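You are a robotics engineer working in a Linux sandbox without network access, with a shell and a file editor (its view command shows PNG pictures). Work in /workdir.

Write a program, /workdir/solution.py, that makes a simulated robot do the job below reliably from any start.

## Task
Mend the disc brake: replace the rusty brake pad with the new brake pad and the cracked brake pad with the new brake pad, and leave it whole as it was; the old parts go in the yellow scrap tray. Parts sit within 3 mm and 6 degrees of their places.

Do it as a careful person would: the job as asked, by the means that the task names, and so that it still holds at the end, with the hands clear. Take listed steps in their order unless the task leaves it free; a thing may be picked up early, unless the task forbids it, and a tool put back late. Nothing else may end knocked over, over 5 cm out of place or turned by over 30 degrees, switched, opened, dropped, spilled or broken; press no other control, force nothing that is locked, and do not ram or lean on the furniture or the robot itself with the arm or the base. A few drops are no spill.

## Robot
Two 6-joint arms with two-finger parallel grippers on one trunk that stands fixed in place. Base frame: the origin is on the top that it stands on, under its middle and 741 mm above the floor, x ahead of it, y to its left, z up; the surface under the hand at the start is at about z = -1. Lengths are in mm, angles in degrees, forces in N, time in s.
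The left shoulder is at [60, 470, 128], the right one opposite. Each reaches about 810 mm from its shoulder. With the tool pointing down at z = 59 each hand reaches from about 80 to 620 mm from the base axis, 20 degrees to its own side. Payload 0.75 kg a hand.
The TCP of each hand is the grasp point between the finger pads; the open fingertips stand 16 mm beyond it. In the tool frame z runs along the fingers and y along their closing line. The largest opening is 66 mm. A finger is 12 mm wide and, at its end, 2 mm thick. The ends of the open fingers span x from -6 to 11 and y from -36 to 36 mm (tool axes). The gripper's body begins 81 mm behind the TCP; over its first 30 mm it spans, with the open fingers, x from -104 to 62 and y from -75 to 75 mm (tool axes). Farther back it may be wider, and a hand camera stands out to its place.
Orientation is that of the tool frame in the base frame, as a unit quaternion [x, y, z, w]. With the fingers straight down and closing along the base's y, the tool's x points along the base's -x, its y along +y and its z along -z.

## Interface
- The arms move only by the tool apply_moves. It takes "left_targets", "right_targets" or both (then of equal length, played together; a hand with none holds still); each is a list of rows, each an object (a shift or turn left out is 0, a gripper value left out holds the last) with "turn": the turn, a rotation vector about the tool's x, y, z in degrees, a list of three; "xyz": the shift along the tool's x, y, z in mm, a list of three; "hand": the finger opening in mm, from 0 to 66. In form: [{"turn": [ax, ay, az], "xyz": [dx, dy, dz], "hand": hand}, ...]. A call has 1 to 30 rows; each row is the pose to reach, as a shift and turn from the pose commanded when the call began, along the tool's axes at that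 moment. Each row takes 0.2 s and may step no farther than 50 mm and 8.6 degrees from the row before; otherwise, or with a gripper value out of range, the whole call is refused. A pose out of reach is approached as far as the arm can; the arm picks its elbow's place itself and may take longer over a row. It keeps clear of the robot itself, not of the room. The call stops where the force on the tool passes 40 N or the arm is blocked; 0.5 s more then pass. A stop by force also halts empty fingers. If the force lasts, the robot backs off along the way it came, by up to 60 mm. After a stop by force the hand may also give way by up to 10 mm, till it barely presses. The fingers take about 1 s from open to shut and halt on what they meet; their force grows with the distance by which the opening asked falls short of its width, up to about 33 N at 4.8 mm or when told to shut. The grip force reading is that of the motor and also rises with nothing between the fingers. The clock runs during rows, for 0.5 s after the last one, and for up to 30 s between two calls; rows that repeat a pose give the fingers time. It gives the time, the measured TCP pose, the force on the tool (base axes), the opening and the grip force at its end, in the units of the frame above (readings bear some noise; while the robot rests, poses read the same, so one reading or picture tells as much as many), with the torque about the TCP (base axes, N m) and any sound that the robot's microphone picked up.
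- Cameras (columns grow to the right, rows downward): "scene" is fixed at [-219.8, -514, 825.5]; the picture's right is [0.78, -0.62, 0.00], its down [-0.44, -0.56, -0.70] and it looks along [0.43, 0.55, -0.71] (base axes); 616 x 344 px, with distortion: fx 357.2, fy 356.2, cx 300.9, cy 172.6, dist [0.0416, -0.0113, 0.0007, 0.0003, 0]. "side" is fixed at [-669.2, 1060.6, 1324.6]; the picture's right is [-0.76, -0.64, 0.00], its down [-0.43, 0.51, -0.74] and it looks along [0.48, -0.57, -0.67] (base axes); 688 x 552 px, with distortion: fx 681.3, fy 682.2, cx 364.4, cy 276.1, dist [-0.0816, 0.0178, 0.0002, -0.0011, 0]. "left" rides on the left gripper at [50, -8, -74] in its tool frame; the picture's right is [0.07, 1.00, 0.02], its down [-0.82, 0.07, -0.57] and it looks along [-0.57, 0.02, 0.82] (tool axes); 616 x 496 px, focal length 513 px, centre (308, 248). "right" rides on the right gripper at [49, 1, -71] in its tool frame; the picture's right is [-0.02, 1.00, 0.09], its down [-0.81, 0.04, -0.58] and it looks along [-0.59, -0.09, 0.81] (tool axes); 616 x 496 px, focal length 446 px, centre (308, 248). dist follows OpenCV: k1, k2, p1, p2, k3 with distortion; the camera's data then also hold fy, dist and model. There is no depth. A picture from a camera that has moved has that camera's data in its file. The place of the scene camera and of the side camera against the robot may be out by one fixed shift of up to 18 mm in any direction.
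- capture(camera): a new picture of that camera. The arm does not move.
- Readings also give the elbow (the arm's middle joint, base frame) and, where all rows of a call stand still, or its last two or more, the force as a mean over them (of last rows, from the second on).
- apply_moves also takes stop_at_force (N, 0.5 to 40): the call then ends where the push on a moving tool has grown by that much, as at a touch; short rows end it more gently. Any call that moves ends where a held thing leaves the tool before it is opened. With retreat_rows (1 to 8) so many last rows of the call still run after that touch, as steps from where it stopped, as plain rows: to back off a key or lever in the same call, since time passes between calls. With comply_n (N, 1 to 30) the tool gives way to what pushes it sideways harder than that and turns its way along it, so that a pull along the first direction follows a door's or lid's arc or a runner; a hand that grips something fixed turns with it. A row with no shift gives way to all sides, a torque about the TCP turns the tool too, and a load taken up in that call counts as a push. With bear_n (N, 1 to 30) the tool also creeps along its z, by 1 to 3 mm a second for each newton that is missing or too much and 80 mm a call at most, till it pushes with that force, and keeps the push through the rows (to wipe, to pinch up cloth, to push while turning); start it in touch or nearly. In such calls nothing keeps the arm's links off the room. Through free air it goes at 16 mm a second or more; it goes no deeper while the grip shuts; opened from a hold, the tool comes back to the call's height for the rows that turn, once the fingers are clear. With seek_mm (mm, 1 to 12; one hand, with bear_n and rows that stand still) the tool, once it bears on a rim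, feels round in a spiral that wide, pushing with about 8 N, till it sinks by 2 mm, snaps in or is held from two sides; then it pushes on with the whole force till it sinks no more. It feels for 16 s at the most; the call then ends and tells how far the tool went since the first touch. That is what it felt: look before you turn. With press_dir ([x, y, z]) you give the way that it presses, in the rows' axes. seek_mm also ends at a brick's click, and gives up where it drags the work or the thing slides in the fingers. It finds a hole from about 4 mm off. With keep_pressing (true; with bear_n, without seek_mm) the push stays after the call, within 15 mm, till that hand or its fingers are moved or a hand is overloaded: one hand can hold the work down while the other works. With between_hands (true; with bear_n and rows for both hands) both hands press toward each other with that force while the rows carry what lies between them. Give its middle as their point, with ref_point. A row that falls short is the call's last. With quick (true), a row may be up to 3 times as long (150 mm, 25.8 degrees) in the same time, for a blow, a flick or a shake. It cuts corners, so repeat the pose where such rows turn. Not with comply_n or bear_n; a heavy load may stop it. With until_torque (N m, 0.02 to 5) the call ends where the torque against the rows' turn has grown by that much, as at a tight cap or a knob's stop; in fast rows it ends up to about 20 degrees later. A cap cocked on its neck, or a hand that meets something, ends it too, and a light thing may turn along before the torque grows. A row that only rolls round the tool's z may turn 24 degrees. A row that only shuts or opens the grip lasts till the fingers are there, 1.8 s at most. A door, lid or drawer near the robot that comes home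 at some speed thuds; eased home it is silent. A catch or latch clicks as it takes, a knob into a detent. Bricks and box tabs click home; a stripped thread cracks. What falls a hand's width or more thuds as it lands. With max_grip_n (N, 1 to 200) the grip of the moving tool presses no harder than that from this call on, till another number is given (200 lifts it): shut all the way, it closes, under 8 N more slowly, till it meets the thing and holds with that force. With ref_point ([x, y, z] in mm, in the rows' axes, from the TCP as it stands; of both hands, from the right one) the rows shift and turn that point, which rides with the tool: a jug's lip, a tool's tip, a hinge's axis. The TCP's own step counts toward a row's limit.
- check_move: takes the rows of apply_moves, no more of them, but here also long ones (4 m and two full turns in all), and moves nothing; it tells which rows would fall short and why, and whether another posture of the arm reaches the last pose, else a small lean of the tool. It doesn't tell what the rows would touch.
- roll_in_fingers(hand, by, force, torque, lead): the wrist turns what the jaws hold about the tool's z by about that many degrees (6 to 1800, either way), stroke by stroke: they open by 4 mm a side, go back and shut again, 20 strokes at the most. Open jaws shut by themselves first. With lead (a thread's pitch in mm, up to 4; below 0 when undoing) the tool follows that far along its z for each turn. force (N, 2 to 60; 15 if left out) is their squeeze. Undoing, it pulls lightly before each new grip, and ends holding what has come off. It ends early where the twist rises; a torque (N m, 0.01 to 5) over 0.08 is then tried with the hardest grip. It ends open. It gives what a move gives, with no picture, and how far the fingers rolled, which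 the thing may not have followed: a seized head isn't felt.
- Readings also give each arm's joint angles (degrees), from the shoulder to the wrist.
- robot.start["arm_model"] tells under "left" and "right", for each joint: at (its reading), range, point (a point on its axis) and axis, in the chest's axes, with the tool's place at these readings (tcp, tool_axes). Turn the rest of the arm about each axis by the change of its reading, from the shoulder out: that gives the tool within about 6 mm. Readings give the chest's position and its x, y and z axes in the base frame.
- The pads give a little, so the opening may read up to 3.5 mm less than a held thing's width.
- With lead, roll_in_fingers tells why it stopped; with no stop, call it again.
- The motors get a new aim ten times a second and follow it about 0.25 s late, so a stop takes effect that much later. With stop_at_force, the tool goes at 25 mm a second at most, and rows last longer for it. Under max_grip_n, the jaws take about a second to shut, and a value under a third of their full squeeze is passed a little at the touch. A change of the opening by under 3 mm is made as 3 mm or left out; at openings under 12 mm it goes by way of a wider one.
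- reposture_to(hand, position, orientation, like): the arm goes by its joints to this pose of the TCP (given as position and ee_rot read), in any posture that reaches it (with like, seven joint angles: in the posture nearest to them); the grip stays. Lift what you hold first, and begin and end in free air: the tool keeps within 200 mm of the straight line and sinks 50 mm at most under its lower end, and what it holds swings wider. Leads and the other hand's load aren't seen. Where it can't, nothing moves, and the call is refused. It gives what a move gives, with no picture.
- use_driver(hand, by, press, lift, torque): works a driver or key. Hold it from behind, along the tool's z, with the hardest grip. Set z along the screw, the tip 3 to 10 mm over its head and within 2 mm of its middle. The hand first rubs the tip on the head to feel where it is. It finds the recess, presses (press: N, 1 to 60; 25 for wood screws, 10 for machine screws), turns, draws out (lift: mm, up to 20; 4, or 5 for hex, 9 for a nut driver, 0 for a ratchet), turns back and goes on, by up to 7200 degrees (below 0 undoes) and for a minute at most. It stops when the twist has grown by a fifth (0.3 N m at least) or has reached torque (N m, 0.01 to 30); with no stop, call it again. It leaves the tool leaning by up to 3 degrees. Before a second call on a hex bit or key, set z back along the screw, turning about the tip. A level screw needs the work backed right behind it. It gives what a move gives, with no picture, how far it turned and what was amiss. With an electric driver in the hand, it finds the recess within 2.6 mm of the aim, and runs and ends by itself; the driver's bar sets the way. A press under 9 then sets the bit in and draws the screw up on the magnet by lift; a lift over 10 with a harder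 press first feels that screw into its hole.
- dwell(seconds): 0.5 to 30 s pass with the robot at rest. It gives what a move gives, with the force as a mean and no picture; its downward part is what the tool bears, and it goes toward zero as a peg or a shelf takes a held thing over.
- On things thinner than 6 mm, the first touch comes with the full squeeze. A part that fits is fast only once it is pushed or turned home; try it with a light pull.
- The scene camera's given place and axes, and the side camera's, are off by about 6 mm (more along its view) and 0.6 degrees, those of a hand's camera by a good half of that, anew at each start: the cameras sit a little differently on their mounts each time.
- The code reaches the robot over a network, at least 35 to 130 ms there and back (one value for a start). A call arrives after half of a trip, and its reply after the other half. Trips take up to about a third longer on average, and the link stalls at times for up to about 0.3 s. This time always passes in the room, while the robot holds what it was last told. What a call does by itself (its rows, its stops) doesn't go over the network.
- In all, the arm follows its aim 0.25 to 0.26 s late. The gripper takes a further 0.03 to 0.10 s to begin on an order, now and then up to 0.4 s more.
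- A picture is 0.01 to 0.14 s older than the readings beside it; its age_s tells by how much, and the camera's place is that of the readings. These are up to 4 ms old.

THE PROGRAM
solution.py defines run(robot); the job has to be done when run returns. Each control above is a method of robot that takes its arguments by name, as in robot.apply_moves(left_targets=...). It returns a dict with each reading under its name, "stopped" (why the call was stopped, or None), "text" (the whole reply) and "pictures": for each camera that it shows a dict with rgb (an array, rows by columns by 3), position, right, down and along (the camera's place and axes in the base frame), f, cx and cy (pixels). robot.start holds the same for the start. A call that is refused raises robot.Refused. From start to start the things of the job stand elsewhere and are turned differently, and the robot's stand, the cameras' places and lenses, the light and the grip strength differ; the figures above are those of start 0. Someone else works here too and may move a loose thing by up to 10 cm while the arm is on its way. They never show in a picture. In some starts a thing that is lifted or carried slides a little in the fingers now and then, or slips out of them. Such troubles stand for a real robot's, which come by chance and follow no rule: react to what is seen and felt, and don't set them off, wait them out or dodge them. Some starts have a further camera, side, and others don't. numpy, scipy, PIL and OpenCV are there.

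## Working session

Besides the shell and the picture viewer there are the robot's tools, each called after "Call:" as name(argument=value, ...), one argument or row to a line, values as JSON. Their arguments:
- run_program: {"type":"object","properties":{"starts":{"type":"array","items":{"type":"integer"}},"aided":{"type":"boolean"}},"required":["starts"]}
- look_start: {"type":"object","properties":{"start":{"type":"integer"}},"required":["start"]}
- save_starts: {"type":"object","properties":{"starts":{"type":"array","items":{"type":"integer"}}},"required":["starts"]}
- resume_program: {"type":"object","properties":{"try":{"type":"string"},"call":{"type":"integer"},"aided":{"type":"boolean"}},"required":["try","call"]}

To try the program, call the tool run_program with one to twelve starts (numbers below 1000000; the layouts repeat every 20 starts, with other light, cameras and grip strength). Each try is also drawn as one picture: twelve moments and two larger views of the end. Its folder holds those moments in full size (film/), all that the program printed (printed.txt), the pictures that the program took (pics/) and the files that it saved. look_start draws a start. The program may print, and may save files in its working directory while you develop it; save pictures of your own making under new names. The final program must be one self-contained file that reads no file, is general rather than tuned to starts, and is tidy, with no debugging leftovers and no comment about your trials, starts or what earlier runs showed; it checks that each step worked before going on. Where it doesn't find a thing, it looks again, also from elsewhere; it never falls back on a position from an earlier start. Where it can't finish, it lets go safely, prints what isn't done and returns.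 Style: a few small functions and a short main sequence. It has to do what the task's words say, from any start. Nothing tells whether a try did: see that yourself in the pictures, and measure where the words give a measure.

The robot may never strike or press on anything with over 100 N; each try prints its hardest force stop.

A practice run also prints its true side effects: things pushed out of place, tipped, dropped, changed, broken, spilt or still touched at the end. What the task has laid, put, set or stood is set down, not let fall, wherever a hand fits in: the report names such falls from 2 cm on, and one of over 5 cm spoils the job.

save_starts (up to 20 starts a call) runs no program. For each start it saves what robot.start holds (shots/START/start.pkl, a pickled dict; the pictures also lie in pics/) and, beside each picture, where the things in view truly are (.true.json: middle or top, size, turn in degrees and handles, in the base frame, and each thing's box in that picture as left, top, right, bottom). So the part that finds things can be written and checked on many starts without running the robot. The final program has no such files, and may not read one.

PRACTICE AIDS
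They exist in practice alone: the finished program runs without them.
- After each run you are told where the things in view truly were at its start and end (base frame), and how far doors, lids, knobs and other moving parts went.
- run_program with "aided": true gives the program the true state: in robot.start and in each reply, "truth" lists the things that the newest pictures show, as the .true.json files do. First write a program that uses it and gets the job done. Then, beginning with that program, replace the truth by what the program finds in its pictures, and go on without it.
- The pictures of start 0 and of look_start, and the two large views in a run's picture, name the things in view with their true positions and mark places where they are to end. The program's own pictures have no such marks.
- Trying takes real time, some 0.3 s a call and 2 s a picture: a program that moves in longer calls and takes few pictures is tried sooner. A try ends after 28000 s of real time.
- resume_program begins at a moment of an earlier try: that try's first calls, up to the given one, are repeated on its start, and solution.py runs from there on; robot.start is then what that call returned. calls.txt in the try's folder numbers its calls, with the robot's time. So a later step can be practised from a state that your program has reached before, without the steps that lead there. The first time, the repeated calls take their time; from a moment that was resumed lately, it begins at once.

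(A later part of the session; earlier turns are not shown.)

```bash
cd /workdir && cat dev/p7_job.py
```

```text
# ---------------------------------------------------------------- the job

HARD = -12  # poses with less ease are not tried
FIRM = 34  # N, the hardest push or pull, of which the joints' friction takes some


class Job:
    def __init__(self, robot):
        self.robot, self.left, self.right = robot, Hand(robot, "left"), Hand(robot, "right")
        self.tray = self.clutter = None
        self.build(at(), 1.0)

    def build(self, brake, s, rusty=0):
        """Sets up the whole brake at a pose and scale, with the rusty pad in its front (0) or rear (1) seat."""
        self.brake, self.scale, self.table, self.caliper = brake, s, brake[2, 3] - 136 * s, caliper_shape(s)
        self.cover, self.pin = Cover("pad cover", DARK, s), Pin("pad pin", BRASS, s)
        self.old = [OldPad("rusty pad", RUST, s, 180 * rusty), OldPad("cracked pad", GREY, s, 180 - 180 * rusty)]
        self.new = [Pad("new rear pad", BLUE, s, 180), Pad("new front pad", BLUE, s)]
        for part in (self.cover, self.pin, *self.old):
            part.pose, part.seated = brake @ part.seat, True

    def other(self, hand):
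        return self.left if hand is self.right else self.right

    def assembly(self, but=None):
        """The caliper and what sits in it, as (shape, pose)."""
        parts = (self.cover, self.pin, *self.old, *self.new)
        return [(self.caliper, self.brake)] + [(p.shape, p.pose) for p in parts if p.seated and p is not but]

    def parked(self, but=None):
        """What waits on the bench to be put back, as (shape, pose)."""
        return [(p.shape, p.pose) for p in (self.cover, self.pin) if not p.seated and p is not but]

    def lookalikes(self, part):
        """The centres of the seated pads that look like a part."""
        return [p.centre() for p in self.new if p.seated and p is not part and p.colour == part.colour]

    def spots(self, colour, height, width, *hands):
        """Where the fixed cameras show a colour, about within the reach of some hands."""
        views = [View(self.robot.capture(camera=name)["pictures"][name]) for name in ("scene", "side") if name in self.robot.start["pictures"]]
        spots = [points.mean(0) for view in views for points in blobs(view, colour, height, width)]
        return [spot for spot in spots if all(norm(hand.nearest(spot) - spot) < 130 for hand in hands)]

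    def find_brake(self):
        for spot in [*self.spots(RED, 105, 100, self.left, self.right)[:2], *[np.array([260, y, 105]) for y in (-30, -130, 70)]]:
            view = self.right.look(spot, 290, 50)
            for points in blobs(view, RED, 115, 100)[:2]:
                guesses = [at(*points.mean(0)[:2], 132) @ rot(z=yaw) for yaw in range(-42, 43, 12)]
                fit = max((Fit([view], self.assembly(), guess, (12, 12, 12, 3, 3, 4)).search(4, 1) for guess in guesses), key=lambda f: f.score)
                if fit.share > 0.55 and fit.count > 400:
                    return fit.pose
        raise Trouble("the brake was not found")

    def circle(self, hand, guess):
        """Looks at the brake from several sides; gives (hand, joint angles, fit) for each view that shows it."""
        spot, sights = middle(guess), []
        for farther in (0, 30):
            for distance, dip, swing, roll in ((270, 40, 0, 0), (200, 35, 25, 0), (210, 60, 0, 75), (210, 60, 0, -75), (200, 25, -25, 0)):
                view = hand.look(spot, distance + farther, dip, hand.heading(spot) + swing, roll)
                fit = Fit([view], self.assembly(), guess, (9, 9, 9, 3, 3, 3), hand.pose).search(14 + farther, 5)
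                if fit.share > 0.55 and fit.count > 400:
                    sights.append((hand, hand.q, fit))
                    guess = fit.pose
            hand.retire()
            if len(sights) > 2:
                return sights
        raise Trouble("the brake was not seen well enough")

    def rust(self, pad, fit):
        """How rusty a pad looks in the view of a fit of the whole brake."""
        return overlap(fit.views[0], self.old[0], fit.pose @ pad.seat, [(shape, fit.pose @ T) for shape, T in self.assembly(pad)])

    def survey(self):
        """Finds the brake's pose and size, each arm's errors, and the seat of the rusty pad."""
        self.left.retire()
        rough, hands = self.find_brake(), (self.right, self.left)
        rough = at(*middle(rough)) @ rot(z=bearing(rough[:, 0]))
        sights = [sight for hand in hands for sight in self.circle(hand, rough)]
        eyes = [(hand, q, inv(fit.pose) @ fit.views[0].pose) for hand, q, fit in sights]
        spread = np.r_[np.tile((1.2, 1.2, 1.2, 3, 3, 3, 0.7, 0.7, 0.7, 0.3, 0.3, 0.3), 2), 30, 30, 30, 10, 0.04]

        def adopt(x):
            """Gives the arms the errors in x; returns the brake's pose and scale in it."""
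            v = x * spread
            for hand, errors in zip(hands, v[:24].reshape(2, 12)):
                hand.offsets, hand.trim = errors[:6], unsix(errors[6:])
            return rough @ pose(v[24:27], (0, 0, v[27])), 1 + v[28]

        def misses(x):
            brake, s = adopt(x)
            errors = [six(inv(brake @ at(*middle(eye) * (s - 1)) @ eye) @ hand.tool(q) @ hand.camera) for hand, q, eye in eyes]
            return np.r_[(np.array(errors) / (0.7, 0.7, 0.7, 0.15, 0.15, 0.15)).ravel(), x]

        rusts = [sum(self.rust(pad, fit) for *_, fit in sights) for pad in self.old]
        self.build(*adopt(least_squares(misses, np.zeros(29), loss="soft_l1", f_scale=2).x), np.argmax(rusts))
        print('rusts', np.array(rusts), len(sights)) #D
        print('brake', six(self.brake), 's %.4f' % self.scale, 'table', self.table) #D

    def anchor(self, hand, view, screens=()):
        """Corrects a hand's pose, and its view's, by the brake in that view."""
        fit = Fit([view], self.assembly(), at(), (1.5, 1.5, 1.5, 0.4, 0.4, 0.4), hand.pose, screens).refine(widths=(7, 5, 3, 2, 1.2, 0.8))
        if fit.share > 0.45 and fit.count > 150:
            hand.trim = hand.trim @ inv(hand.pose) @ inv(fit.pose) @ hand.pose
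        tell('anchor', fit) #D
        return hand.mounted(view)

    def free_spot(self, part):
        """A place for a part on the bench, near the right arm, with nothing round it.

        The cover goes outward, which keeps the pin, that may roll, away from the bench's edge.
        """
        centre = np.r_[self.right.shoulder[:2] + (350, 70), self.table]
        if not self.right.load:
            view = self.right.look(centre, 420, 75, height=self.table + 280)
            edges = norm(np.gradient(cv2.GaussianBlur(view.smooth, (0, 0), 1.5), axis=(0, 1)), axis=(0, 3)) > 2.5
            edges[[0, -1]] = edges[:, [0, -1]] = True
            self.clutter = view.cast(np.argwhere(edges)[::7, ::-1], self.table)
        clutter = np.vstack([self.clutter, *[apply(T, shape.corners) for shape, T in self.parked(part)]])
        grid = centre + np.array([(x, y, 0) for x in range(-120, 46, 15) for y in range(-120, 151, 15)])
        wish = centre - (0, 110 * (part is self.cover), 0)
        return max(grid, key=lambda point: min(norm(clutter - point, axis=1).min(), 120) - 0.1 * norm(point - wish))

    def find_tray(self):
        """The pose of the tray's floor; if the hand's load hides it from everywhere, as it was last seen."""
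        hand, likely = self.left, self.spots(YELLOW, 25, 165, self.left)[:2] if self.tray is None else [middle(self.tray)]
        for spot in [*likely, *[np.array([x, 250, 25]) for x in (250, 130, 350)]]:
            for _ in range(3):
                away = rot(z=hand.heading(spot))[:3, 0]
                shifts = (-60, 10, 80) if hand.load else (0,)  # shut fingers leave only a strip of the view
                views = [hand.look(spot + shift * away, 420, 72, height=self.table + 300) for shift in shifts]
                found = [points for view in views for points in blobs(view, YELLOW, self.table + 32, 130)]
                if not found:
                    break
                rim = np.vstack([points for points in found if norm(points.mean(0) - max(found, key=len).mean(0)) < 160])
                centre, size, yaw = cv2.minAreaRect(rim[:, :2].astype(np.float32))
                print('tray', np.array(centre), np.array(size), round(yaw)) #D
                if norm(spot[:2] - centre) < 25 and min(size) > 110:
                    self.tray = at(*centre, self.table + 4) @ rot(z=(yaw + 45) % 90 - 45)
                    return self.tray
                spot = np.r_[centre, spot[2]]
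        if self.tray is None or not hand.load:
            raise Trouble("the scrap tray was not found")
        return self.tray

    def recognise(self, view, part, points, floor, reach, tilt=0):
        """Likely fits, as (merit, fit), of a loose part that lies on a floor, within reach of some points, with about that tilt."""
        weights = 0.3 + 0.7 * np.float32(cv2.dilate(coloured(view, part.colour), np.ones((15, 15), np.uint8))[::3, ::3] > 0)
        changes = np.random.default_rng(0).normal(size=(tilt // 2 + 1, 6)) * (0, 0, 0.5, 1, 1, 1) * (tilt > 0)
        spread, fits = (reach / 2.5, reach / 2.5, 4 + tilt / 2, max(tilt, 6), max(tilt, 6), 6), []
        for rest in part.rests + part.perches:
            height = apply(part.lying(UP * (floor + 1), rest), part.patch)[2]
            for place in view.cast(view.project(np.reshape(points, (-1, 3))), height):
                screens, matches = [(TRUNK, at()), (self.caliper, self.brake @ at(z=-5)), *self.assembly()[1:]], []
                screens += [(POCKET, at(*place[:2], self.table))] if part in self.new and height > floor + 38.5 else []
                for yaw in range(0, 360, 15):
                    fit = Fit([view], [(part.shape, at())], at(*place) @ rot(z=yaw) @ rest @ inv(at(*part.patch)), spread, screens=screens)
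                    matches += [(*match, fit) for change in changes for match in fit.slide(change, 3, weights)]
                fits += [fit.refine(change, (7, 5, 3, 2, 1.2, 0.8)) for _, change, fit in sorted(matches, key=lambda m: -m[0])[:4 + tilt // 3]]
        taken = self.lookalikes(part)
        merits = [merit(fit, part, 1) * (1 if part.pose is None else 1 - gap(fit.pose, part.pose)[1] / 2000) for fit in fits]
        for worth, fit in sorted(zip(merits, fits), key=lambda pair: -pair[0]):
            if worth and all(norm(part.centre(fit.pose) - centre) > 14 for centre in taken):
                taken.append(part.centre(fit.pose))
                tell('recognise', fit, part.name, reach, tilt, 'merit', round(worth), part.centre(fit.pose), fit.pose[2, :3]) #D
                yield worth, fit

    def confirm(self, hand, part, fit):
        """Looks at a likely fit from another side; if it holds, the part has that pose."""
        centre, corners = part.centre(fit.pose), apply(fit.pose, part.shape.corners)
        spot, first = hand.nearest(centre), unit(middle(fit.views[0].pose) - centre)

        def worth(where):
            T = hand.viewpoint(*where)
            eye = middle(T @ hand.camera)
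            hidden = sum(shape.hides(apply(inv(X), eye), apply(inv(X), corners)).mean() for shape, X in fit.screens)
            return min(norm(unit(eye - centre) - first), 0.35) - hidden + 0.05 * min(self.ease(hand, part, at(z=-30) @ T, OPEN), -5)

        view = hand.look(*max(((spot, 330, dip, hand.heading(spot) + swing) for dip in (60, 80) for swing in (0, 45, -45)), key=worth))
        guesses = [fit.pose @ flip for flip in part.flips] + [other.pose for _, other in self.recognise(view, part, centre, self.table + 3, 40)][:2]
        both = max((Fit([view, *fit.views], fit.parts, X, [4] * 6, screens=fit.screens).search(4, 2) for X in guesses), key=lambda f: f.score)
        fit = Fit([view], fit.parts, both.pose, (1.5, 1.5, 0.5, 1, 1, 1), screens=fit.screens).refine()
        sure = merit(fit, part, 1); tell('confirm', fit, round(sure), part.centre(both.pose), both.pose[2, :3]) #D
        sunk, ray = self.table - apply(fit.pose, part.shape.corners)[:, 2].min(), middle(view.pose) - centre
        rests = -35 < sunk < 16 or norm(part.centre(fit.pose) - middle(self.brake)) < 90
        print('  both', round(both.share, 2)) #D
        if merit(fit, part, 1) < part.least or both.share < part.faint or not rests:
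            return False
        print('  sunk', round(sunk, 1)) #D
        part.pose, part.screens = at(*ray / ray[2] * sunk * (sunk > -3)) @ fit.pose, fit.screens
        return True

    def find(self, hand, part):
        """Looks for a loose part where it was last, and then round about."""
        last = (self.right.shoulder + middle(self.brake)) / 2 + (70, -30, 0) if part.pose is None else part.centre()
        top, swing = apply(self.brake, (0, 0, 25)), (0, 20, -20)[part.searches % 3]
        part.searches += 1
        for k, step in enumerate([(0, 0), (0, 0), (-100, 200), (-100, -200), (120, 200), (120, -200), (-220, 0), (220, 0)]):
            spot = hand.nearest(np.r_[last[:2] + step, self.table + 20])
            beside = bool(norm((spot - top)[:2]) < 150)
            heading = hand.heading(spot) + (swing + (0 if k or beside else 35)) * np.sign(hand.shoulder[1])
            view = hand.look(spot, 410 if k or beside else 300, 80 if k == 1 else 68, heading, height=self.table + 230)
            patches = [points.mean(0) for points in blobs(view, part.colour, spot[2], part.size, [(TRUNK, at()), *self.assembly()])]
            likely = sorted((p for p in patches if norm(p - spot) < 300), key=lambda p: norm(p - spot))[:3] + [spot] * (k < 2)
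            grid = spot + np.mgrid[-110:111:110, -110:111:110, :1].reshape(3, -1).T
            found = []
            for where in ((likely, self.table, 40), (grid, self.table, 75), (likely, self.table + 10, 50, 22), ([top] * beside, top[2] - 10, 60, 22)):
                found = sorted([*found, *self.recognise(view, part, *where)], key=lambda pair: -pair[0])
                if found and found[0][0] > 100 and self.confirm(hand, part, found.pop(0)[1]):
                    return
            if any(self.confirm(hand, part, fit) for worth, fit in found[:3] if worth > 0.75 * part.least):
                return
        raise Astray(f"the {part.name} was not found")

    def side_views(self, part, hand):
        """Two views of a part's way into the brake, from the other hand's camera."""
        eye, yaw, mouth = self.other(hand), bearing(self.brake[:, 0]), apply(self.brake, part.mouth)
        views = (eye.look(mouth, 240, dip, yaw + heading * np.sign(eye.shoulder[1])) for heading, dip in part.angles)
        screens = hand.screens() if hand.load else [(part.shape, self.out(part, d)) for d in (0, 20)]
        return [self.anchor(eye, view, screens) for view in views]

    def sight(self, hand, part):
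        """Measures how a part sits in the hand; returns by how much that differs from what was thought."""
        views = self.side_views(part, hand)
        guess, screens = hand.pose @ hand.held, [hand.screens()[0], *self.assembly()]
        fits = []
        for spread, tries in (((3, 2, 3, 1.5, 4, 1.5), 12), ((6, 3, 6, 3, 20, 3), 40)):
< truncated lines 227-246 >
...rot(*turn) @ part.seat @ at(*-part.centre(at()))
            match = np.min([view.matches(X, *view.outline(body, X)[:2], cell, r)[c[:, 1], c[:, 0]] for view, c in zip(views, cells)], axis=0)
            found.append((match.max(), at(*shifts[match.argmax()]) @ X))
        for _, X in sorted(found, key=lambda pair: -pair[0])[:60]:
            fit = Fit(views, body, X, (4, 4, 4, 8, 8, 8), screens=screens).refine(widths=(7, 5, 5, 3, 3, 2, 1.2, 0.8))
            singles = (Fit([view], body, fit.pose, [0.3] * 6, screens=screens).refine(widths=(1.2, 0.8)) for view in views)
            apart = all(norm(part.centre(fit.pose) - centre) > 14 for centre in self.lookalikes(part))
            if apart and merit(fit, part, 1) and all(merit(single, part) for single in singles):
                yield fit

    def inspect(self, part):
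        """Looks whether a part is in its seat or on the brake; returns whether it is home."""
        part.seated = False
        self.right.retire()
        views, spread = self.side_views(part, self.right), np.r_[1.5 + 3 * abs(part.way), 2, 2, 2]
        fits = [Fit(views, [(part.shape, at())], self.out(part, d), spread, screens=self.assembly()).search(2, 1) for d in np.arange(0, part.depth, 12)]
        tell('inspect0', max(fits, key=lambda f: merit(f, part)), part.name) #D
        fits = [fit for fit in fits if merit(fit, part, 0.5)] or list(self.askew(part, views))
        if fits:
            part.seated, part.pose = True, max(fits, key=lambda fit: merit(fit, part)).pose
            tell('inspect', max(fits, key=lambda f: merit(f, part)), part.name, six(inv(self.brake) @ part.pose @ inv(part.seat))) #D
        seat = self.out(part, 0)
        return part.seated and norm(part.centre() - part.centre(seat)) < 2 and gap(part.pose, seat)[1] < 5

    def out(self, part, distance):
        """The pose of a part that far out of its seat."""
        return self.brake @ at(*part.way * distance) @ part.seat

    def ease(self, hand, part, T, opening):
        """How well a hand can come down to a pose: its joints' room up to 5 degrees, less for what it would touch."""
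        body, fingers = apply(T, GRIPPER.points), apply(T, finger_shapes(opening)[1].points)
        low = max(self.table + 4 - body[:, 2].min(), self.table - 6 - fingers[:, 2].min(), 0)
        room = HARD - 1 if low > 9 else min(hand.room(T, at(z=60) @ T), 5) - 2 * low
        if room < HARD:
            return room
        points = np.r_[body, fingers[::3], apply(hand.elbow(hand.joints(T)), SLEEVE.points), [middle(T @ inv(PINCH))] * 6]
        swept = np.vstack([points + UP * z for z in (0, 40, 80)])
        obstacles = [(TRUNK, at()), *self.assembly(part), *self.parked(part)]
        return room - 3 * sum(np.count_nonzero(shape.holds(apply(inv(X), swept))) for shape, X in obstacles)

    def eases(self, hand, part, poses, grips):
        """The ease of each grip (columns) of a part at each of some poses (rows)."""
        return np.array([[self.ease(hand, part, T @ grip, opening) for grip, _, opening in grips] for T in poses])

    def takes(self, hand, part, grips):
        """The poses that a part is as good as in, and how well each grip (columns) takes it from above at each (rows)."""
        poses = [part.pose] if part.seated else part.pose @ np.array(part.twins)
        slopes = np.array([[abs((T @ grip)[2, 1]) for grip, _, _ in grips] for T in poses])
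        return poses, self.eases(hand, part, poses, grips) - 40 * np.maximum(slopes - 0.55, 0)

    def next_goals(self, hand, part, goals):
        """The goals of a loose part or, if no one grip gets it there, poses on the bench that bring it nearer."""
        doubts = part.doubts(part.grips)
        here = self.takes(hand, part, part.grips)[1].max(0) - doubts + doubts.min()
        there = self.eases(hand, part, goals, part.grips).max(0)
        if np.minimum(here, there).max() > min(here.max() - 5, -2) or hand is self.left:
            return goals
        poses = part.lyings(self.free_spot(part))
        eases = self.eases(hand, part, poses, part.grips)
        for _ in range(3):
            good = np.minimum(eases, there).max(1) > min(there.max() - 3, 0)
            there = eases[good].max(0, initial=HARD)
            if np.minimum(here, there).max() > here.max() - 5:
                return poses[good]
        return goals

    def look_closer(self, hand, part):
        """Measures a loose part again, from right above it."""
        fit = Fit([hand.view()], [(part.shape, at())], part.pose, (3, 3, 0.3, 1, 1, 2), screens=part.screens).search(12, 8)
        print('  close', merit(fit, part), fit.fill, part.centre(fit.pose)) #D
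        if fit.share < part.faint - 0.1:
            raise Trouble(f"the {part.name} has moved")
        part.pose = fit.pose

    def grasp(self, hand, part, grips, goals):
        """Takes hold of a part with the grip that best suits where it is and one of its goals."""
        poses, rates = self.takes(hand, part, grips)
        rates = np.minimum(rates, self.eases(hand, part, goals, grips).max(0))
        if rates.max() < HARD:
            raise Astray(f"the {part.name} is out of reach")
        doubts = part.doubts(grips) + [min(0.8 * k, 4 + 0.1 * k) for k in range(len(grips))]
        twin, choice = np.unravel_index(np.argmax(rates - np.add.outer(0.8 * np.arange(len(poses)), doubts)), rates.shape)
        part.pose, (grip, width, opening) = poses[twin], grips[choice]
        hand.travel(at(z=35) @ part.pose @ grip, self.table + 220, 2, opening)
        if not part.seated:
            self.look_closer(hand, part)
        goal = part.pose @ grip
        part.misses.append((grip, width))
        hand.go(at(z=30) @ goal, 1.5)
        if hand.shove(-UP, 21, 3, 7, at(z=30) @ goal) < 19:
            raise Trouble(f"something is in the way to the {part.name}")
        hand.go(at(z=7) @ goal, 0.9, 12, loose=UP)
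        to_bench = apply(goal, (0, 0, 16))[2] < self.table + 5
        hand.shove(-UP, 15 if to_bench else 7, 2, 4, at(z=7) @ goal)
        hand.fingers(0)
        print('grasp', part.name, twin, choice, round(rates.max()), 'off', six(inv(goal) @ hand.pose), 'opening', hand.opening, round(width, 1)) #D
        if not -3.3 < hand.opening - width < 1.8:
            raise Trouble(f"the {part.name} was missed")
        part.misses.clear()
        hand.load, hand.grip, hand.width, hand.setbacks = part, grip, width, 0
        hand.held = at(*middle(inv(hand.pose) @ goal) * (1, 0, 1)) @ inv(grip)

    def draw(self, hand, part, grips, distance, goals):
        """Draws a part that far out of its seat."""
        way = self.brake[:3, :3] @ part.way
        rest = distance - middle(part.pose - self.out(part, 0)) @ way
        self.grasp(hand, part, grips, goals)
        if hand.shove(way, rest + distance / 5, FIRM) < rest:
            raise Trouble(f"the {part.name} does not come out")

    def unseat(self, hand, part, goals):
        self.anchor(hand, hand.look(apply(self.brake, (0, 0, 20)), 190, 45, height=self.table + 230))
        if part.tugs and gap(part.pose, self.out(part, 0))[0] < 11:
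            self.draw(hand, part, part.first_grips, 13, [part.pose])
            hand.let_go(10)
        self.draw(hand, part, part.seat_grips, part.depth, goals)
        part.seated = False

    def fetch(self, hand, part, goals):
        """Takes a part up, out of its seat or from where it lies, in a grip that suits one of its goals."""
        self.other(hand).retire()
        for _ in range(5):
            if hand.load:
                return
            aims = goals
            if part.seated:
                self.unseat(hand, part, goals)
            else:
                self.find(hand, part)
                aims = self.next_goals(hand, part, goals)
                self.grasp(hand, part, part.grips, aims)
            hand.go(at(z=30) @ hand.pose, 8, 10)
            if aims is not goals:
                self.put(hand, aims)
        raise Trouble(f"the {part.name} does not lie right")

    def put(self, hand, goals, wider=20):
        """Sets the part in hand down, by touch, at the easiest of some poses."""
        goal = max((goal @ inv(hand.held) for goal in goals), key=lambda T: self.ease(hand, hand.load, T, OPEN) - 0.01 * abs(hand.joints(T)[3::2]).sum())
        distances = norm(np.linspace(hand.pose, goal, 20)[:, :2, 3] - self.brake[:2, 3], axis=1)
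        hand.travel(at(z=70) @ goal, self.table + (280 if distances.min() < min(110, distances[0] - 25) else 200))
        hand.go(at(z=12) @ goal, 2)
        hand.shove(-UP, 22, 2)
        hand.let_go(wider)

    def park(self, hand, part):
        """Takes a part off the brake and sets it on the bench."""
        goals = part.lyings(self.free_spot(part), 1)
        self.fetch(hand, part, goals)
        self.put(hand, goals)

    def scrap(self, hand, part):
        """Takes an old pad out and lays it in its half of the tray."""
        def goals(tray):
            side = 1 if part is self.old[0] else -1
            return [part.lying(apply(tray, (34 * side, -14 * k, 0)), rot(z=bearing(tray[:, 0]) + 90 * k) @ rot(y=slant) @ rot(z=face))
                    for k in (1, -1) for slant in (90, 45) for face in (0, 180)]

        self.fetch(hand, part, goals(self.find_tray() if self.tray is None else self.tray))
        self.put(hand, goals(self.find_tray()), 45 if hand.width < 16 else 8)
        tray = self.find_tray()
        self.find(hand, part)
        if abs(apply(inv(tray), part.centre())).max() > 65:
            raise Trouble(f"the {part.name} is not in the tray")

    def insert(self, hand, part):
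        """Lines the part in hand up with its seat and slides it in as far as it goes lightly."""
        way = self.brake[:3, :3] @ part.way
        nose = part.centre(at()) - part.way * np.ptp(part.shape.corners @ part.way) / 2
        before = self.out(part, part.depth + 25) @ inv(hand.held)
        hand.travel(at(z=45) @ before)
        hand.go(before, 3)
        self.sight(hand, part)
        for attempt in range(8):
            hand.go(self.out(part, part.depth + 6) @ inv(hand.held), 1, 10, point=apply(hand.held, nose), loose=way)
            if self.sight(hand, part) > 3 + attempt:
                continue
            hand.go(self.out(part, part.depth + 4) @ inv(hand.held), 0.5, 10, point=apply(hand.held, nose), loose=way)
            line = self.out(part, part.depth) @ inv(hand.held)
            aside = [k * axis for axis in self.brake[:3, :3].T[part.way == 0] for k in (3, -3)]
            entered = any(hand.shove(-way, 10, 3, 4, at(*shift) @ line) > 6 for shift in [(0, 0, 0), *aside])
            if entered and hand.shove(-way, part.depth + 4, 8, 5, line) > part.depth - part.tight:
                self.sight(hand, part)
                off = middle(inv(self.out(part, 0)) @ hand.pose @ hand.held @ at(*nose)) - nose
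                if norm(np.cross(off, part.way)) < 5:
                    part.seated = True
                    return hand.let_go()
            hand.shove(way, 5, 20, 5, line)
        raise Trouble(f"the {part.name} does not go in")

    def press(self, hand, part):
        """Pushes a part home with the fingertips."""
        way = self.brake[:3, :3] @ part.way
        rest = middle(part.pose - self.out(part, 0)) @ way + 8
        start, opening = max(((self.out(part, rest) @ touch, width) for touch, width in part.presses), key=lambda p: min(hand.room(p[0]), 8))
        self.other(hand).retire()
        hand.travel(at(z=30) @ start, self.table + 220, hand=opening)
        hand.go(start, 1, 10, loose=way)
        hand.shove(-way, rest + 5, FIRM, start=start)
        hand.go(at(*way * 15) @ hand.pose, 8, 8)
        hand.retire()

    def install(self, hand, part):
        """Puts a part into its seat."""
        self.fetch(hand, part, [self.out(part, part.tight - 4)])
        self.insert(hand, part)
        hand.retire()
        if (hand.snapped or not part.presses) and self.inspect(part):
            return
        for pusher in (self.right, self.left, self.right):
            if part.seated and part.presses and gap(part.pose, self.out(part, 0))[1] < 15:
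                self.press(pusher, part)
                if self.inspect(part):
                    return
        raise Trouble(f"the {part.name} is not home")

    def persist(self, step, hand, part):
        """Does a step, and begins it again from where things are if it goes wrong.

        What lies beyond one hand, the other one puts into its seat.
        """
        worker = hand
        for attempt in range(12):
            try:
                if attempt and self.take_stock(part) and step == self.install:
                    return
                if worker is not hand:
                    self.install(worker, part)
                    worker = hand
                    if step == self.install:
                        return
                return step(hand, part)
            except Trouble as trouble:
                print(f"Setback: {trouble}.")
                print('  at call', self.robot.n) #D
                worker = self.other(worker) if isinstance(trouble, Astray) else worker
        raise Trouble(f"gave up on the {part.name}")

    def take_stock(self, part):
        """Frees the hands and tells whether a part is home; a hand that carries it first gets a second try."""
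        for hand in (self.left, self.right):
            hand.setbacks += 1
            if hand.load and not part.seated and hand.setbacks < 2:
                return False
        self.free_hands()
        return part.pose is not None and norm((part.centre() - middle(self.brake))[:2]) < 150 and self.inspect(part)

    def free_hands(self):
        """Sets down what is carried, lets go and takes both hands away."""
        for hand in sorted((self.left, self.right), key=lambda hand: hand.load is not None):
            if hand.load and not hand.load.seated:
                spot = self.free_spot(hand.load) if hand is self.right else middle(self.find_tray())
                self.put(hand, hand.load.lyings(spot))
            hand.let_go()
            hand.retire()


def steps(job):
    """The job in its order, as (step, hand, part)."""
    return ([(job.park, job.right, part) for part in (job.cover, job.pin)]
            + [(job.scrap, job.left, part) for part in job.old]
            + [(job.install, job.right, part) for part in (*job.new, job.pin, job.cover)])


def run(robot):
    job, done = Job(robot), 0
    try:
        job.survey()
        for step in steps(job):
            job.persist(*step)
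            done += 1
        job.left.retire()
        print("The brake is mended, and the old pads are in the scrap tray.")
    except Trouble as trouble:
        undone = ", ".join(f"{step.__name__} the {part.name}" for step, _, part in steps(job)[done:])
        print(f"Stopped: {trouble}. Not done: {undone}.")
        for _ in range(3):
            with contextlib.suppress(Trouble):
                return job.free_hands()
```

```bash
cd /workdir && cat dev/p4_arm.py; cat dev/final.sh dev/build.sh; ls old
```

```text
# ---------------------------------------------------------------- the arms

DOWN, UP = rot(y=180), np.array([0, 0, 1.0])
OPEN = 66.0
UPPER_ARM, FOREARM, HAND, REACH, CHEST_RADIUS = (59.55, 300.0), 300.0, 199.8, 598, 130
JOINT_RANGE = np.array([(-170, 170), (-98, 66), (30, 157), (-170, 170), (12, 122), (-170, 170)])
STIFFNESS = np.array([1.3, 4.2, 3.9, 1.2, 1.3, 0.3])  # N m per degree
STICK = np.array([0.05, 0.05, 0.07, 0.12, 0.1, 0.25])  # smaller errors of a joint are left alone
SLACK = np.array([3.5, 3.5, 6, 6, 6, 8])  # so much lead with no force to match: the robot has dropped the command


class Trouble(Exception):
    """A step did not work out."""


class Astray(Trouble):
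    """A part is not where this hand can take it."""


def aim(x, y, z, heading, tilt):
    """A pose of the tool whose fingers point down, tilted toward a heading, with the camera behind them."""
    return at(x, y, z) @ rot(z=heading) @ rot(y=-tilt) @ DOWN


class Arm:
    """Moves one soft arm. Joint angles are as read; offsets and trim turn them into true poses of the tool."""

    def __init__(self, robot, side):
        self.robot, self.side = robot, side
        self.chest = np.round(robot.start["chest position"])
        self.shoulder = self.chest + robot.start["arm_model"][side]["point"][1]
        self.offsets, self.trim, self.snapped = np.zeros(6), at(), False
        self.lag = np.outer((-1, 1), (0.3, 0.6, 0.5, 0.2, 0.25, 0.3))  # the command's lead, going back and forth
        self.command = self.read(robot.start)

    def read(self, reply):
        T = at(*reply[self.side + "_position"])
        T[:3, :3] = Rotation.from_quat(reply[self.side + "_ee_rot"]).as_matrix()
        self.q, self.opening = self.inverse(T), reply[self.side + "_grip_width"]
        self.force, self.snapped = np.array(reply[self.side + "_force"]), self.snapped or "snap" in str(reply.get("heard"))
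        return T

    def elbow(self, q):
        return pose(self.shoulder, (0, 0, q[0])) @ rot(y=q[1]) @ pose((UPPER_ARM[0], 0, UPPER_ARM[1]), (0, q[2], 0))

    def forward(self, q):
        return self.elbow(q) @ pose((0, 0, FOREARM), (0, 0, q[3])) @ rot(y=q[4]) @ pose((0, 0, HAND), (0, 0, q[5]))

    def inverse(self, T):
        x, y, z = apply(T, (0, 0, -HAND)) - self.shoulder
        a, b, crook = norm(UPPER_ARM), FOREARM, np.arctan2(*UPPER_ARM)
        d = np.clip(norm((x, y, z)), 10, a + b - 1e-6)
        lift = np.arctan2(np.hypot(x, y), z) - np.arccos((d * d + a * a - b * b) / (2 * a * d)) - crook
        q = np.degrees([np.arctan2(y, x), lift, np.arccos((d * d - a * a - b * b) / (2 * a * b)) + crook])
        R = inv(rot(z=q[0]) @ rot(y=q[1] + q[2])) @ T
        wrist = np.arctan2([R[1, 2], np.hypot(R[0, 2], R[1, 2]), R[2, 1]], [R[0, 2], R[2, 2], -R[2, 0]])
        return np.r_[q, np.degrees(wrist)]

    def tool(self, q):
        return self.forward(q + self.offsets) @ self.trim

    def joints(self, T):
        return self.inverse(T @ inv(self.trim)) - self.offsets

    @property
    def pose(self):
        return self.tool(self.q)

    def room(self, *poses):
        """The least that any joint has left to its limit, or the wrist to the chest, at these poses.

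        Beyond the arm's reach, the lean that the tool needs counts against it.
        """
        q, wrists = np.array([self.joints(T) for T in poses]), np.array([apply(T, (0, 0, -HAND)) for T in poses])
        leans = np.degrees(np.maximum(norm(wrists - self.shoulder, axis=1) - REACH, 0) / HAND)
        q[:, 2] = np.maximum(q[:, 2], JOINT_RANGE[2, 0] - leans)
        return min((q - JOINT_RANGE[:, 0]).min(), (JOINT_RANGE[:, 1] - q).min(), norm(wrists - self.chest, axis=1).min() - CHEST_RADIUS)

    def nearest(self, point, ahead=30):
        """The nearest point at the same height that the tool can well be held over, at least so far ahead of the shoulder."""
        way = np.maximum(point - self.shoulder, (ahead, -999, -999)) * (1, 1, 0)
        return np.r_[self.shoulder[:2], point[2]] + unit(way) * np.clip(norm(way), 210, 600)

    def wind_up(self, q, force):
        """How far the joints' commands must lead for the tool to push with this force."""
        levers = np.array([middle(self.tool(q + 0.1 * e) - self.tool(q)) for e in np.eye(6)]) / np.radians(0.1) / 1000
        return levers @ force / STIFFNESS

    def send(self, path, hand=None):
        """Commands a path of joint angles; False if the robot stopped early."""
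        poses = [self.command]
        for q in path:
            last, step = poses[-1], six(inv(poses[-1]) @ self.forward(q))
            n = int(max(norm(step[:3]) / 45, norm(step[3:]) / 8)) + 1
            poses += [last @ unsix(step * k / n) for k in range(1, n + 1)]
        for first in range(1, len(poses), 20):
            chunk = poses[first:first + 20]
            steps = [six(inv(self.command) @ T).tolist() for T in chunk]
            rows = [{"xyz": s[:3], "turn": s[3:], **({} if hand is None else {"hand": float(hand)})} for s in steps]
            try:
                reply = self.robot.apply_moves(**{self.side + "_targets": rows})
            except self.robot.Refused as refusal:
                raise Trouble(f"a move of the {self.side} arm was refused") from refusal
            reached = self.read(reply)
            slack = (self.inverse(chunk[-1]) - self.q + self.wind_up(self.q, self.force) + 180) % 360 - 180
            if reply["stopped"] or (abs(slack) > SLACK).any():
                print('  !! slack', self.robot.n, slack) #D
                self.command = reached
                return False
            self.command = chunk[-1]
        return True

    def near(self, T):
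        """Joint angles within their ranges that put the tool at the place of a pose, turned as much like it as can be."""
        outward = unit(np.cross(T[:3, 2], middle(T) - self.shoulder))
        leaning = (self.joints(pose(middle(T), outward * angle) @ at(*-middle(T)) @ T) for angle in range(0, 90, 2))
        q = next((q for q in leaning if q[2] > JOINT_RANGE[2, 0] and q[4] < JOINT_RANGE[4, 1]), None)
        if q is None:
            raise Trouble(f"the {self.side} arm does not reach")
        for _ in range(6):
            free, q = q, np.clip(q, *(JOINT_RANGE + (-3, 3)).T)
            if (q == free).all():
                break
            q = q + (self.joints(at(*middle(T - self.tool(q))) @ self.tool(q)) - q + 180) % 360 - 180
        return np.clip(q, *(JOINT_RANGE + (-3, 3)).T)

    def glide(self, goal, pace=30.0, via=(), force=None, hand=None, urge=0.0):
        """Goes to a pose along straight lines, with each joint's command led against its friction and a force."""
        points = np.array([middle(self.pose), *via, middle(goal)])
        marks = np.cumsum(np.r_[0, norm(np.diff(points, axis=0), axis=1)])
        start, turn = self.q, self.near(goal) - self.q
        n = int(max(marks[-1] / pace, abs(turn).max() / 7)) + 1
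        path = []
        for t in np.arange(1, n + 1) / n:
            T = self.tool(start + turn * t)
            T[:3, 3] = [np.interp(t * marks[-1], marks, c) for c in points.T]
            path.append(self.near(T))
        way, commands = np.zeros(6), []
        for before, q in zip([start, *path], path):
            way = np.clip(way + (q - before) / STICK, -1, 1)
            lead = self.lag.mean(0) + way ** 3 * (np.ptp(self.lag, axis=0) / 2 + urge)
            commands.append(q + lead + (0 if force is None else self.wind_up(q, force)))
        went = self.send(commands, hand)
        if went and force is None:
            for j in np.flatnonzero((abs(way) == 1) & ((n > 1) | (way * (self.q - start) > 0.1))):
                miss = np.clip((commands[-1] - self.q)[j] - self.lag[int(way[j] > 0), j], -0.6, 0.6)
                self.lag[:, j] += miss * np.array((0.2, 0.45) if way[j] > 0 else (0.45, 0.2))
            self.lag = np.sort(self.lag, axis=0)
        return went

    def go(self, goal, within=0.7, pace=30.0, via=(), hand=None, point=(0, 0, 0), loose=(0, 0, 0)):
        """Goes through free air as near to a pose as it can, and corrects until a point of the tool is there.

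        An error along the direction loose counts less.
        """
        if self.room(goal) < -3: print('  !! beyond range', self.joints(goal)) #D
        goal, urge, loose = self.tool(self.near(goal)), np.zeros(6), np.array(loose)
        for k in range(12):
            before = self.joints(goal) - self.q
            if not self.glide(goal, pace, () if k else via, hand=hand, urge=urge):
                raise Trouble(f"the {self.side} arm was stopped")
            stuck = (abs(before) > STICK) & ((self.joints(goal) - self.q) * np.sign(before) > 0.6 * abs(before))
            urge = np.where(stuck, np.minimum(urge + 0.07, 0.4), 0)
            off = apply(self.pose, point) - apply(goal, point)
            if max(norm(off - 0.6 * loose * (off @ loose)), 0.9 * gap(goal, self.pose)[1]) < within * (1 + 0.06 * k):
                break
        else: print('  !! go left', off, gap(goal, self.pose)[1]) #D

    def travel(self, goal, height=0.0, within=6.0, hand=None):
        """Goes to a pose by rising, crossing at no less than a height, and sinking."""
        height = max(height, self.pose[2, 3], goal[2, 3])
        self.go(goal, within, 35, [self.nearest((*T[:2, 3], height), -200) for T in np.linspace(self.pose, goal, 5)], hand)

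    def rest(self, hand=None, rows=1):
        """Stays where it is, with no strain on the joints."""
        self.send([self.q + self.lag.mean(0)] * rows, hand)

    def fingers(self, opening):
        self.rest(opening, 5)

    def shove(self, way, length, most, step=5.0, start=None):
        """Goes along a line against what resists it, with no more force than most, or until it snaps in; returns how far it got."""
        start = self.pose if start is None else start
        reach = done = middle(self.pose - start) @ way
        stalls, self.snapped = 0, False
        while done < length - 1 and stalls < 2 and not self.snapped:
            give = middle(self.tool(self.q + self.wind_up(self.q, way)) - self.pose) @ way
            ahead = min(done + step, length)
            reach = min(max(reach, done) + step, ahead + most * give)
            force = max(reach - ahead, 0) / give
            self.glide(at(*way * ahead) @ start, step / 2 + 0.1, force=way * force)
            gain = middle(self.pose - start) @ way - done
            done += gain
            stalls += force > most - 0.01 and gain < 0.5
            print('   shove', self.robot.n, round(force, 1), round(done, 1), middle(self.pose - start) - way * done, six(self.pose @ inv(start))[3:], self.force, self.opening) #D
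        self.rest()
        return done


cd /workdir; cat dev/p[1-9]_*.py | grep -v '#D$' | python3 -c "import sys; sys.stdout.write(sys.stdin.read().rstrip() + '\n')" > solution.py; python3 -m py_compile solution.py && wc -l solution.py
cd /workdir; cat dev/p[1-9]_*.py dev/dbg.py > solution.py; python3 -m py_compile solution.py && wc -l solution.py
p1_geom.py
p2_shapes.py
p3_vision.py
p4_arm.py
util.py
v3
v4
v5
v6
v7
v8
v9
```

```bash
cd /workdir && cat dev/log.sh dev/brief.sh; bash dev/log.sh 040.1028 'Setback\|at call\|grasp\|!!' | head -60; ls runs 2>/dev/null | tail -12; ls
```

```text
# log.sh run[.start] [grep pattern] [from pattern]
cd /workdir; r=${1%%.*}; s=${1#*.}; [ "$s" = "$1" ] && s='*'
for d in runs/$(printf %03d $((10#$r)))_start$s; do echo $d; sed -n "/${3:-.}/,\$p" $d/printed.txt | grep -v -e '^ *[~^]*$' -e '^ *File' -e Traceback -e 'try: main' | grep -E -e "${2:-.}" | sed 's/  */ /g; s/\[ /[/g; s/\. / /g; s/ \]/]/g' | awk '/^ shove/{printf "%s/%s ", $3,$4; s=1; next} {if(s)print ""; s=0; print substr($0,1,220)}'; done
# brief.sh run[.start]: only what is out of the ordinary
bash /workdir/dev/log.sh $1 'Setback|!! [cg]|Trouble|Error|Not done|END' | grep -v -E '!! call [0-9]+ (pop|snap) *$' | sed 's/stopped in row . //; s/; the comman[a-z ]*//; s/time_s.*/SHORT/' | cut -c1-130 | awk '{if(/^runs/){n=0; printf "\n%s: ", substr($0,6)} else if(++n<44) printf "%s| ", $0}' | sed 's/ !! call [0-9]* ([a-z]* hand): the arm was blocked[^|]*|/B/g'; echo
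runs/040_start1028
039_start1018
039_start63
040_start1020
040_start1022
040_start1024
040_start1025
040_start1026
040_start1027
040_start1028
040_start1031
040_start1037
040_start63
__pycache__
dev
old
pics
runs
shots
solution.py
start0
```

```bash
cd /workdir && sed -n 222,250p dev/p7_job.py; cat dev/dbg.py
```

```text
        """Measures how a part sits in the hand; returns by how much that differs from what was thought."""
        views = self.side_views(part, hand)
        guess, screens = hand.pose @ hand.held, [hand.screens()[0], *self.assembly()]
        fits = []
        for spread, tries in (((3, 2, 3, 1.5, 4, 1.5), 12), ((6, 3, 6, 3, 20, 3), 40)):
            fits.append(Fit(views, [(part.shape, at())], guess, spread, hand.pose @ inv(PINCH), screens).search(tries, 6))
            if merit(fits[0], part, 1):
                break
        fit = max(fits, key=lambda fit: merit(fit, part) / (fit.count + 1))
        if not merit(fit, part):
            raise Trouble(f"the {part.name} is not seen in the hand")
        hand.held = inv(hand.pose) @ fit.pose
        if gap(hand.held, inv(hand.grip))[1] > 35:
            raise Trouble(f"the {part.name} has turned in the fingers")
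        print('  sight', six(inv(self.brake) @ fit.pose @ inv(part.seat)), '%.2f %.2f' % (fit.share, fit.fill)) #D
        return norm(apply(fit.pose, part.shape.corners) - apply(guess, part.shape.corners), axis=1).max()

    def askew(self, part, views, cell=4, r=32):
        """Fits, borne out by each of the views, of a part that lies or sticks on the brake, turned any way."""
        body, top, screens, found = [(part.shape, at())], self.brake @ at(z=25), self.assembly(), []
        shifts = np.mgrid[-44:45:2, -36:37:2, -24:25:2].reshape(3, -1).T
        cells = [(view.project(middle(top) + shifts) - view.project(middle(top))) / cell + r for view in views]
        cells = np.clip(cells, 0, 2 * r).round().astype(int)
        for turn in np.random.default_rng(0).normal(size=(1500, 3)) * (40, 35, 20):
            X = top @ rot(*turn) @ part.seat @ at(*-part.centre(at()))
            match = np.min([view.matches(X, *view.outline(body, X)[:2], cell, r)[c[:, 1], c[:, 0]] for view, c in zip(views, cells)], axis=0)
            found.append((match.max(), at(*shifts[match.argmax()]) @ X))
        for _, X in sorted(found, key=lambda pair: -pair[0])[:60]:
            fit = Fit(views, body, X, (4, 4, 4, 8, 8, 8), screens=screens).refine(widths=(7, 5, 5, 3, 3, 2, 1.2, 0.8))

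import pickle, traceback
np.set_printoptions(precision=1, suppress=True, linewidth=250, legacy='1.25')
LOG, FITS = [], []
class Spy:
    def __init__(s, robot): s.r = robot; s.start = robot.start; s.Refused = robot.Refused; s.n = 0; s.last = robot.start
    def __getattr__(s, name):
        def call(**kw):
            r = getattr(s.r, name)(**kw); s.n += 1
            if 'time_s' in r: s.last = r
            e = {k: v for k, v in r.items() if k not in ('pictures', 'text')}
            extra = {k: v for k, v in e.items() if v and not k.startswith(('left', 'right', 'chest', 'time', 'truth', 'taken', 'stops so'))}
            if extra: print('  !! call', s.n, (e.get('stopped') or '')[:90], e.get('heard') or '', [k for k in extra if not k.startswith(('stopped', 'heard'))] or '')
            if name == 'apply_moves' and 'short' in r['text']: print('  !! call', s.n, r['text'][:400].replace('\n', ' | '))
            LOG.append(dict(n=s.n, name=name, kw=kw, r=e, text=r.get('text')))
            return r
        return call
def tell(what, fit, *more):
    print(SPY.n, what, fit.change * fit.spread, 'share %.2f' % fit.share, fit.count, 'fill %.2f' % fit.fill if hasattr(fit, 'fill') else '', *more)
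    for v in fit.views:
        P, *_ = v.outline(fit.parts, fit.pose, fit.screens)
        FITS.append(dict(n=getattr(v, 'n', 0), at=SPY.n, what=what, px=v.project(apply(fit.pose, P)).astype(np.float32), share=fit.share, X=fit.pose, cam=v.pose))
_search, _view = Fit.search, Hand.view
def _s(*a, **k):
    fit = _search(*a, **k); name = traceback.extract_stack(limit=2)[0].name
    if name not in ('recognise', '<genexpr>', '<listcomp>', 'inspect', '__init__'): tell(name, fit)
    return fit
Fit.search = _s
def _v(self):
    v = _view(self); v.n = SPY.n; return v
Hand.view = _v
main = run
def run(robot):
    global SPY
    SPY = Spy(robot); t = time.process_time()
    try: main(SPY)
    except Exception: print(traceback.format_exc())
    print('END calls', SPY.n, 'time', SPY.last['time_s'], 'cpu', round(time.process_time() - t))
    pickle.dump((LOG, FITS), open('log.pkl', 'wb'))
    print(' ' * 3000)
```

```bash
cd /workdir && bash dev/log.sh 040.1028 'Setback|at call|grasp|!!' | head -90
```

```text
runs/040_start1028
grasp pad cover 0 0 5 off [0.8 -0 0.8 -0.2 0 0] opening 48.5 48.6
 !! call 48 pop 
grasp pad pin 0 1 5 off [0.6 -0.3 -1.9 0.4 0 -0] opening 15.5 16.7
 !! call 109 stopped in row 2 (right hand): the held thing left the tool; the commanded pose is now the 
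 !! slack 109 [-0.1 -0.9 0.5 0.3 0.1 0.1]
Setback: the pad pin left the fingers.
 at call 109
grasp pad pin 0 1 5 off [0.8 -0.4 0.8 0.4 0.3 0] opening 15.5 16.7
grasp pad pin 0 0 5 off [-0 -0.1 -0.5 -0.2 0.2 -0.1] opening 15.5 7.4
Setback: the pad pin was missed.
 at call 181
grasp pad pin 0 1 5 off [1.7 -0.1 2.1 -0 0.4 0.1] opening 15.5 16.7
grasp pad pin 0 0 5 off [0.8 -0.5 0.5 0.1 0.2 0.2] opening 13.7 7.4
Setback: the pad pin was missed.
 at call 249
grasp pad pin 0 1 5 off [2 0.4 0.4 -0.1 0.4 -0] opening 13.7 16.7
 !! call 293 stopped in row 2 (right hand): the arm was blocked; the commanded pose is now the measured 
 !! slack 293 [7.9 -1.2 1.5 2.1 3.2 -0.1]
 !! call 294 stopped in row 3 (right hand): the arm was blocked; the commanded pose is now the measured 
 !! slack 294 [8.6 -1 1.4 2.3 3.3 -0.4]
 !! call 295 stopped in row 4 (right hand): the arm was blocked; the commanded pose is now the measured 
 !! slack 295 [9 -1 1.5 2.4 3.3 -0.2]
 !! call 296 stopped in row 4 (right hand): the arm was blocked; the commanded pose is now the measured 
 !! slack 296 [9.4 -1.1 1.5 2.5 3.5 -0.7]
 !! call 297 stopped in row 4 (right hand): the arm was blocked; the commanded pose is now the measured 
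 !! slack 297 [9.8 -1 1.6 2.6 3.6 -0.7]
 !! call 298 stopped in row 4 (right hand): the arm was blocked; the commanded pose is now the measured 
 !! slack 298 [10.4 -1.1 1.6 3 3.7 -0.9]
 !! call 299 stopped in row 3 (right hand): the arm was blocked; the commanded pose is now the measured 
 !! slack 299 [10.5 -0.2 1.3 2.5 3.6 -0.5]
grasp pad pin 0 0 5 off [-2 0.7 2.4 -0.1 -0.3 -0.1] opening 7.8 7.4
 !! call 331 stopped in row 2 (right hand): the arm was blocked; the commanded pose is now the measured 
 !! slack 331 [8.1 -1.1 1.4 2.4 3.1 -0]
 !! call 332 stopped in row 3 (right hand): the arm was blocked; the commanded pose is now the measured 
 !! slack 332 [8.3 -1 1.2 2.3 2.6 -0.2]
 !! call 333 stopped in row 3 (right hand): the arm was blocked; the commanded pose is now the measured 
 !! slack 333 [8.9 -1.1 1.5 2.5 2.5 -0.3]
 !! call 334 stopped in row 4 (right hand): the arm was blocked; the commanded pose is now the measured 
 !! slack 334 [9 -1.2 1.4 2.6 2.4 -0.8]
 !! call 335 stopped in row 4 (right hand): the arm was blocked; the commanded pose is now the measured 
 !! slack 335 [9.7 -1.2 1.6 2.8 2.4 -0.7]
 !! call 336 stopped in row 4 (right hand): the arm was blocked; the commanded pose is now the measured 
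 !! slack 336 [10 -1 1.5 2.8 3.4 -0.6]
 !! call 337 stopped in row 4 (right hand): the arm was blocked; the commanded pose is now the measured 
 !! slack 337 [10.6 -0.9 1.4 2.7 4 -0.5]
 !! call 338 stopped in row 4 (right hand): the arm was blocked; the commanded pose is now the measured 
 !! slack 338 [11.2 -1.1 1.6 2.7 3.5 0]
 !! call 339 stopped in row 4 (right hand): the arm was blocked; the commanded pose is now the measured 
 !! slack 339 [10.9 -1.3 1.8 2.6 2.4 -0.2]
 !! call 340 stopped in row 4 (right hand): the arm was blocked; the commanded pose is now the measured 
 !! slack 340 [11.9 -1.3 2.3 3 2.6 -0.5]
 !! call 341 stopped in row 4 (right hand): the arm was blocked; the commanded pose is now the measured 
 !! slack 341 [12.4 -1.1 1.7 2.8 3.4 -0.5]
 !! call 342 stopped in row 4 (right hand): the arm was blocked; the commanded pose is now the measured 
 !! slack 342 [12.7 -1.3 1.9 2.6 3.1 -0.4]
 !! call 343 stopped in row 4 (right hand): the arm was blocked; the commanded pose is now the measured 
 !! slack 343 [13.2 -1.1 1.9 2.7 3.5 -0.2]
 !! call 344 stopped in row 4 (right hand): the arm was blocked; the commanded pose is now the measured 
 !! slack 344 [13.4 -0.9 1.1 2.2 3.8 0.7]
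 !! call 345 stopped in row 4 (right hand): the arm was blocked; the commanded pose is now the measured 
 !! slack 345 [13.7 -1.1 1.6 2.7 4.3 0.1]
 !! call 346 stopped in row 4 (right hand): the force on the tool passed its limit at 40 N (the reading 
 !! slack 346 [13.7 -1.1 1.4 2.3 4.5 0.3]
 !! call 347 stopped in row 4 (right hand): the force on the tool passed its limit at 45 N (the reading 
 !! slack 347 [13.2 -0.8 1 2.4 4.8 0.6]
Setback: the pad pin does not come out.
 at call 348
grasp pad pin 0 0 5 off [2.6 0.2 2.9 0.2 0.2 -0.2] opening 13.7 7.4
Setback: the pad pin was missed.
 at call 381
grasp pad pin 0 0 5 off [-0 0.3 0 0.3 -0.4 -0.5] opening 7.8 7.4
 !! call 426 stopped in row 2 (right hand): the arm was blocked; the commanded pose is now the measured 
 !! slack 426 [8 -1.3 1.4 2.3 2.9 0]
 !! call 427 stopped in row 3 (right hand): the arm was blocked; the commanded pose is now the measured 
 !! slack 427 [8.5 -1 1.7 2.5 2.8 -0.4]
 !! call 428 stopped in row 4 (right hand): the arm was blocked; the commanded pose is now the measured 
 !! slack 428 [9.3 -1 1.2 2.6 3.3 -0.5]
 !! call 429 stopped in row 4 (right hand): the arm was blocked; the commanded pose is now the measured 
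 !! slack 429 [9.2 -0.4 0.8 2.7 3.2 -0.7]
 !! call 430 stopped in row 4 (right hand): the arm was blocked; the commanded pose is now the measured 
 !! slack 430 [10.2 -1 1.2 2.8 3.6 -0.6]
 !! call 431 stopped in row 4 (right hand): the arm was blocked; the commanded pose is now the measured pop 
 !! slack 431 [9.8 -1 1.3 2.9 3.8 -0.6]
grasp rusty pad 0 1 5 off [2.3 1 4.1 -0.1 0.5 0] opening 4.1 4.6
grasp cracked pad 0 0 5 off [0.4 0.3 0.9 -0.1 0 -0.2] opening 4.1 4.6
grasp new rear pad 0 1 5 off [1.3 0.9 -1.4 0.1 0 0] opening 4.1 4.6
 !! beyond range [55.4 43.3 11.5 17.5 103.6 -34.9]
 !! go left [-0.4 -0.1 -2.8] 0.2707363329407574
grasp new front pad 0 0 5 off [-0.9 2.4 0.3 -0.5 -0.2 -1] opening 4.1 4.6
```

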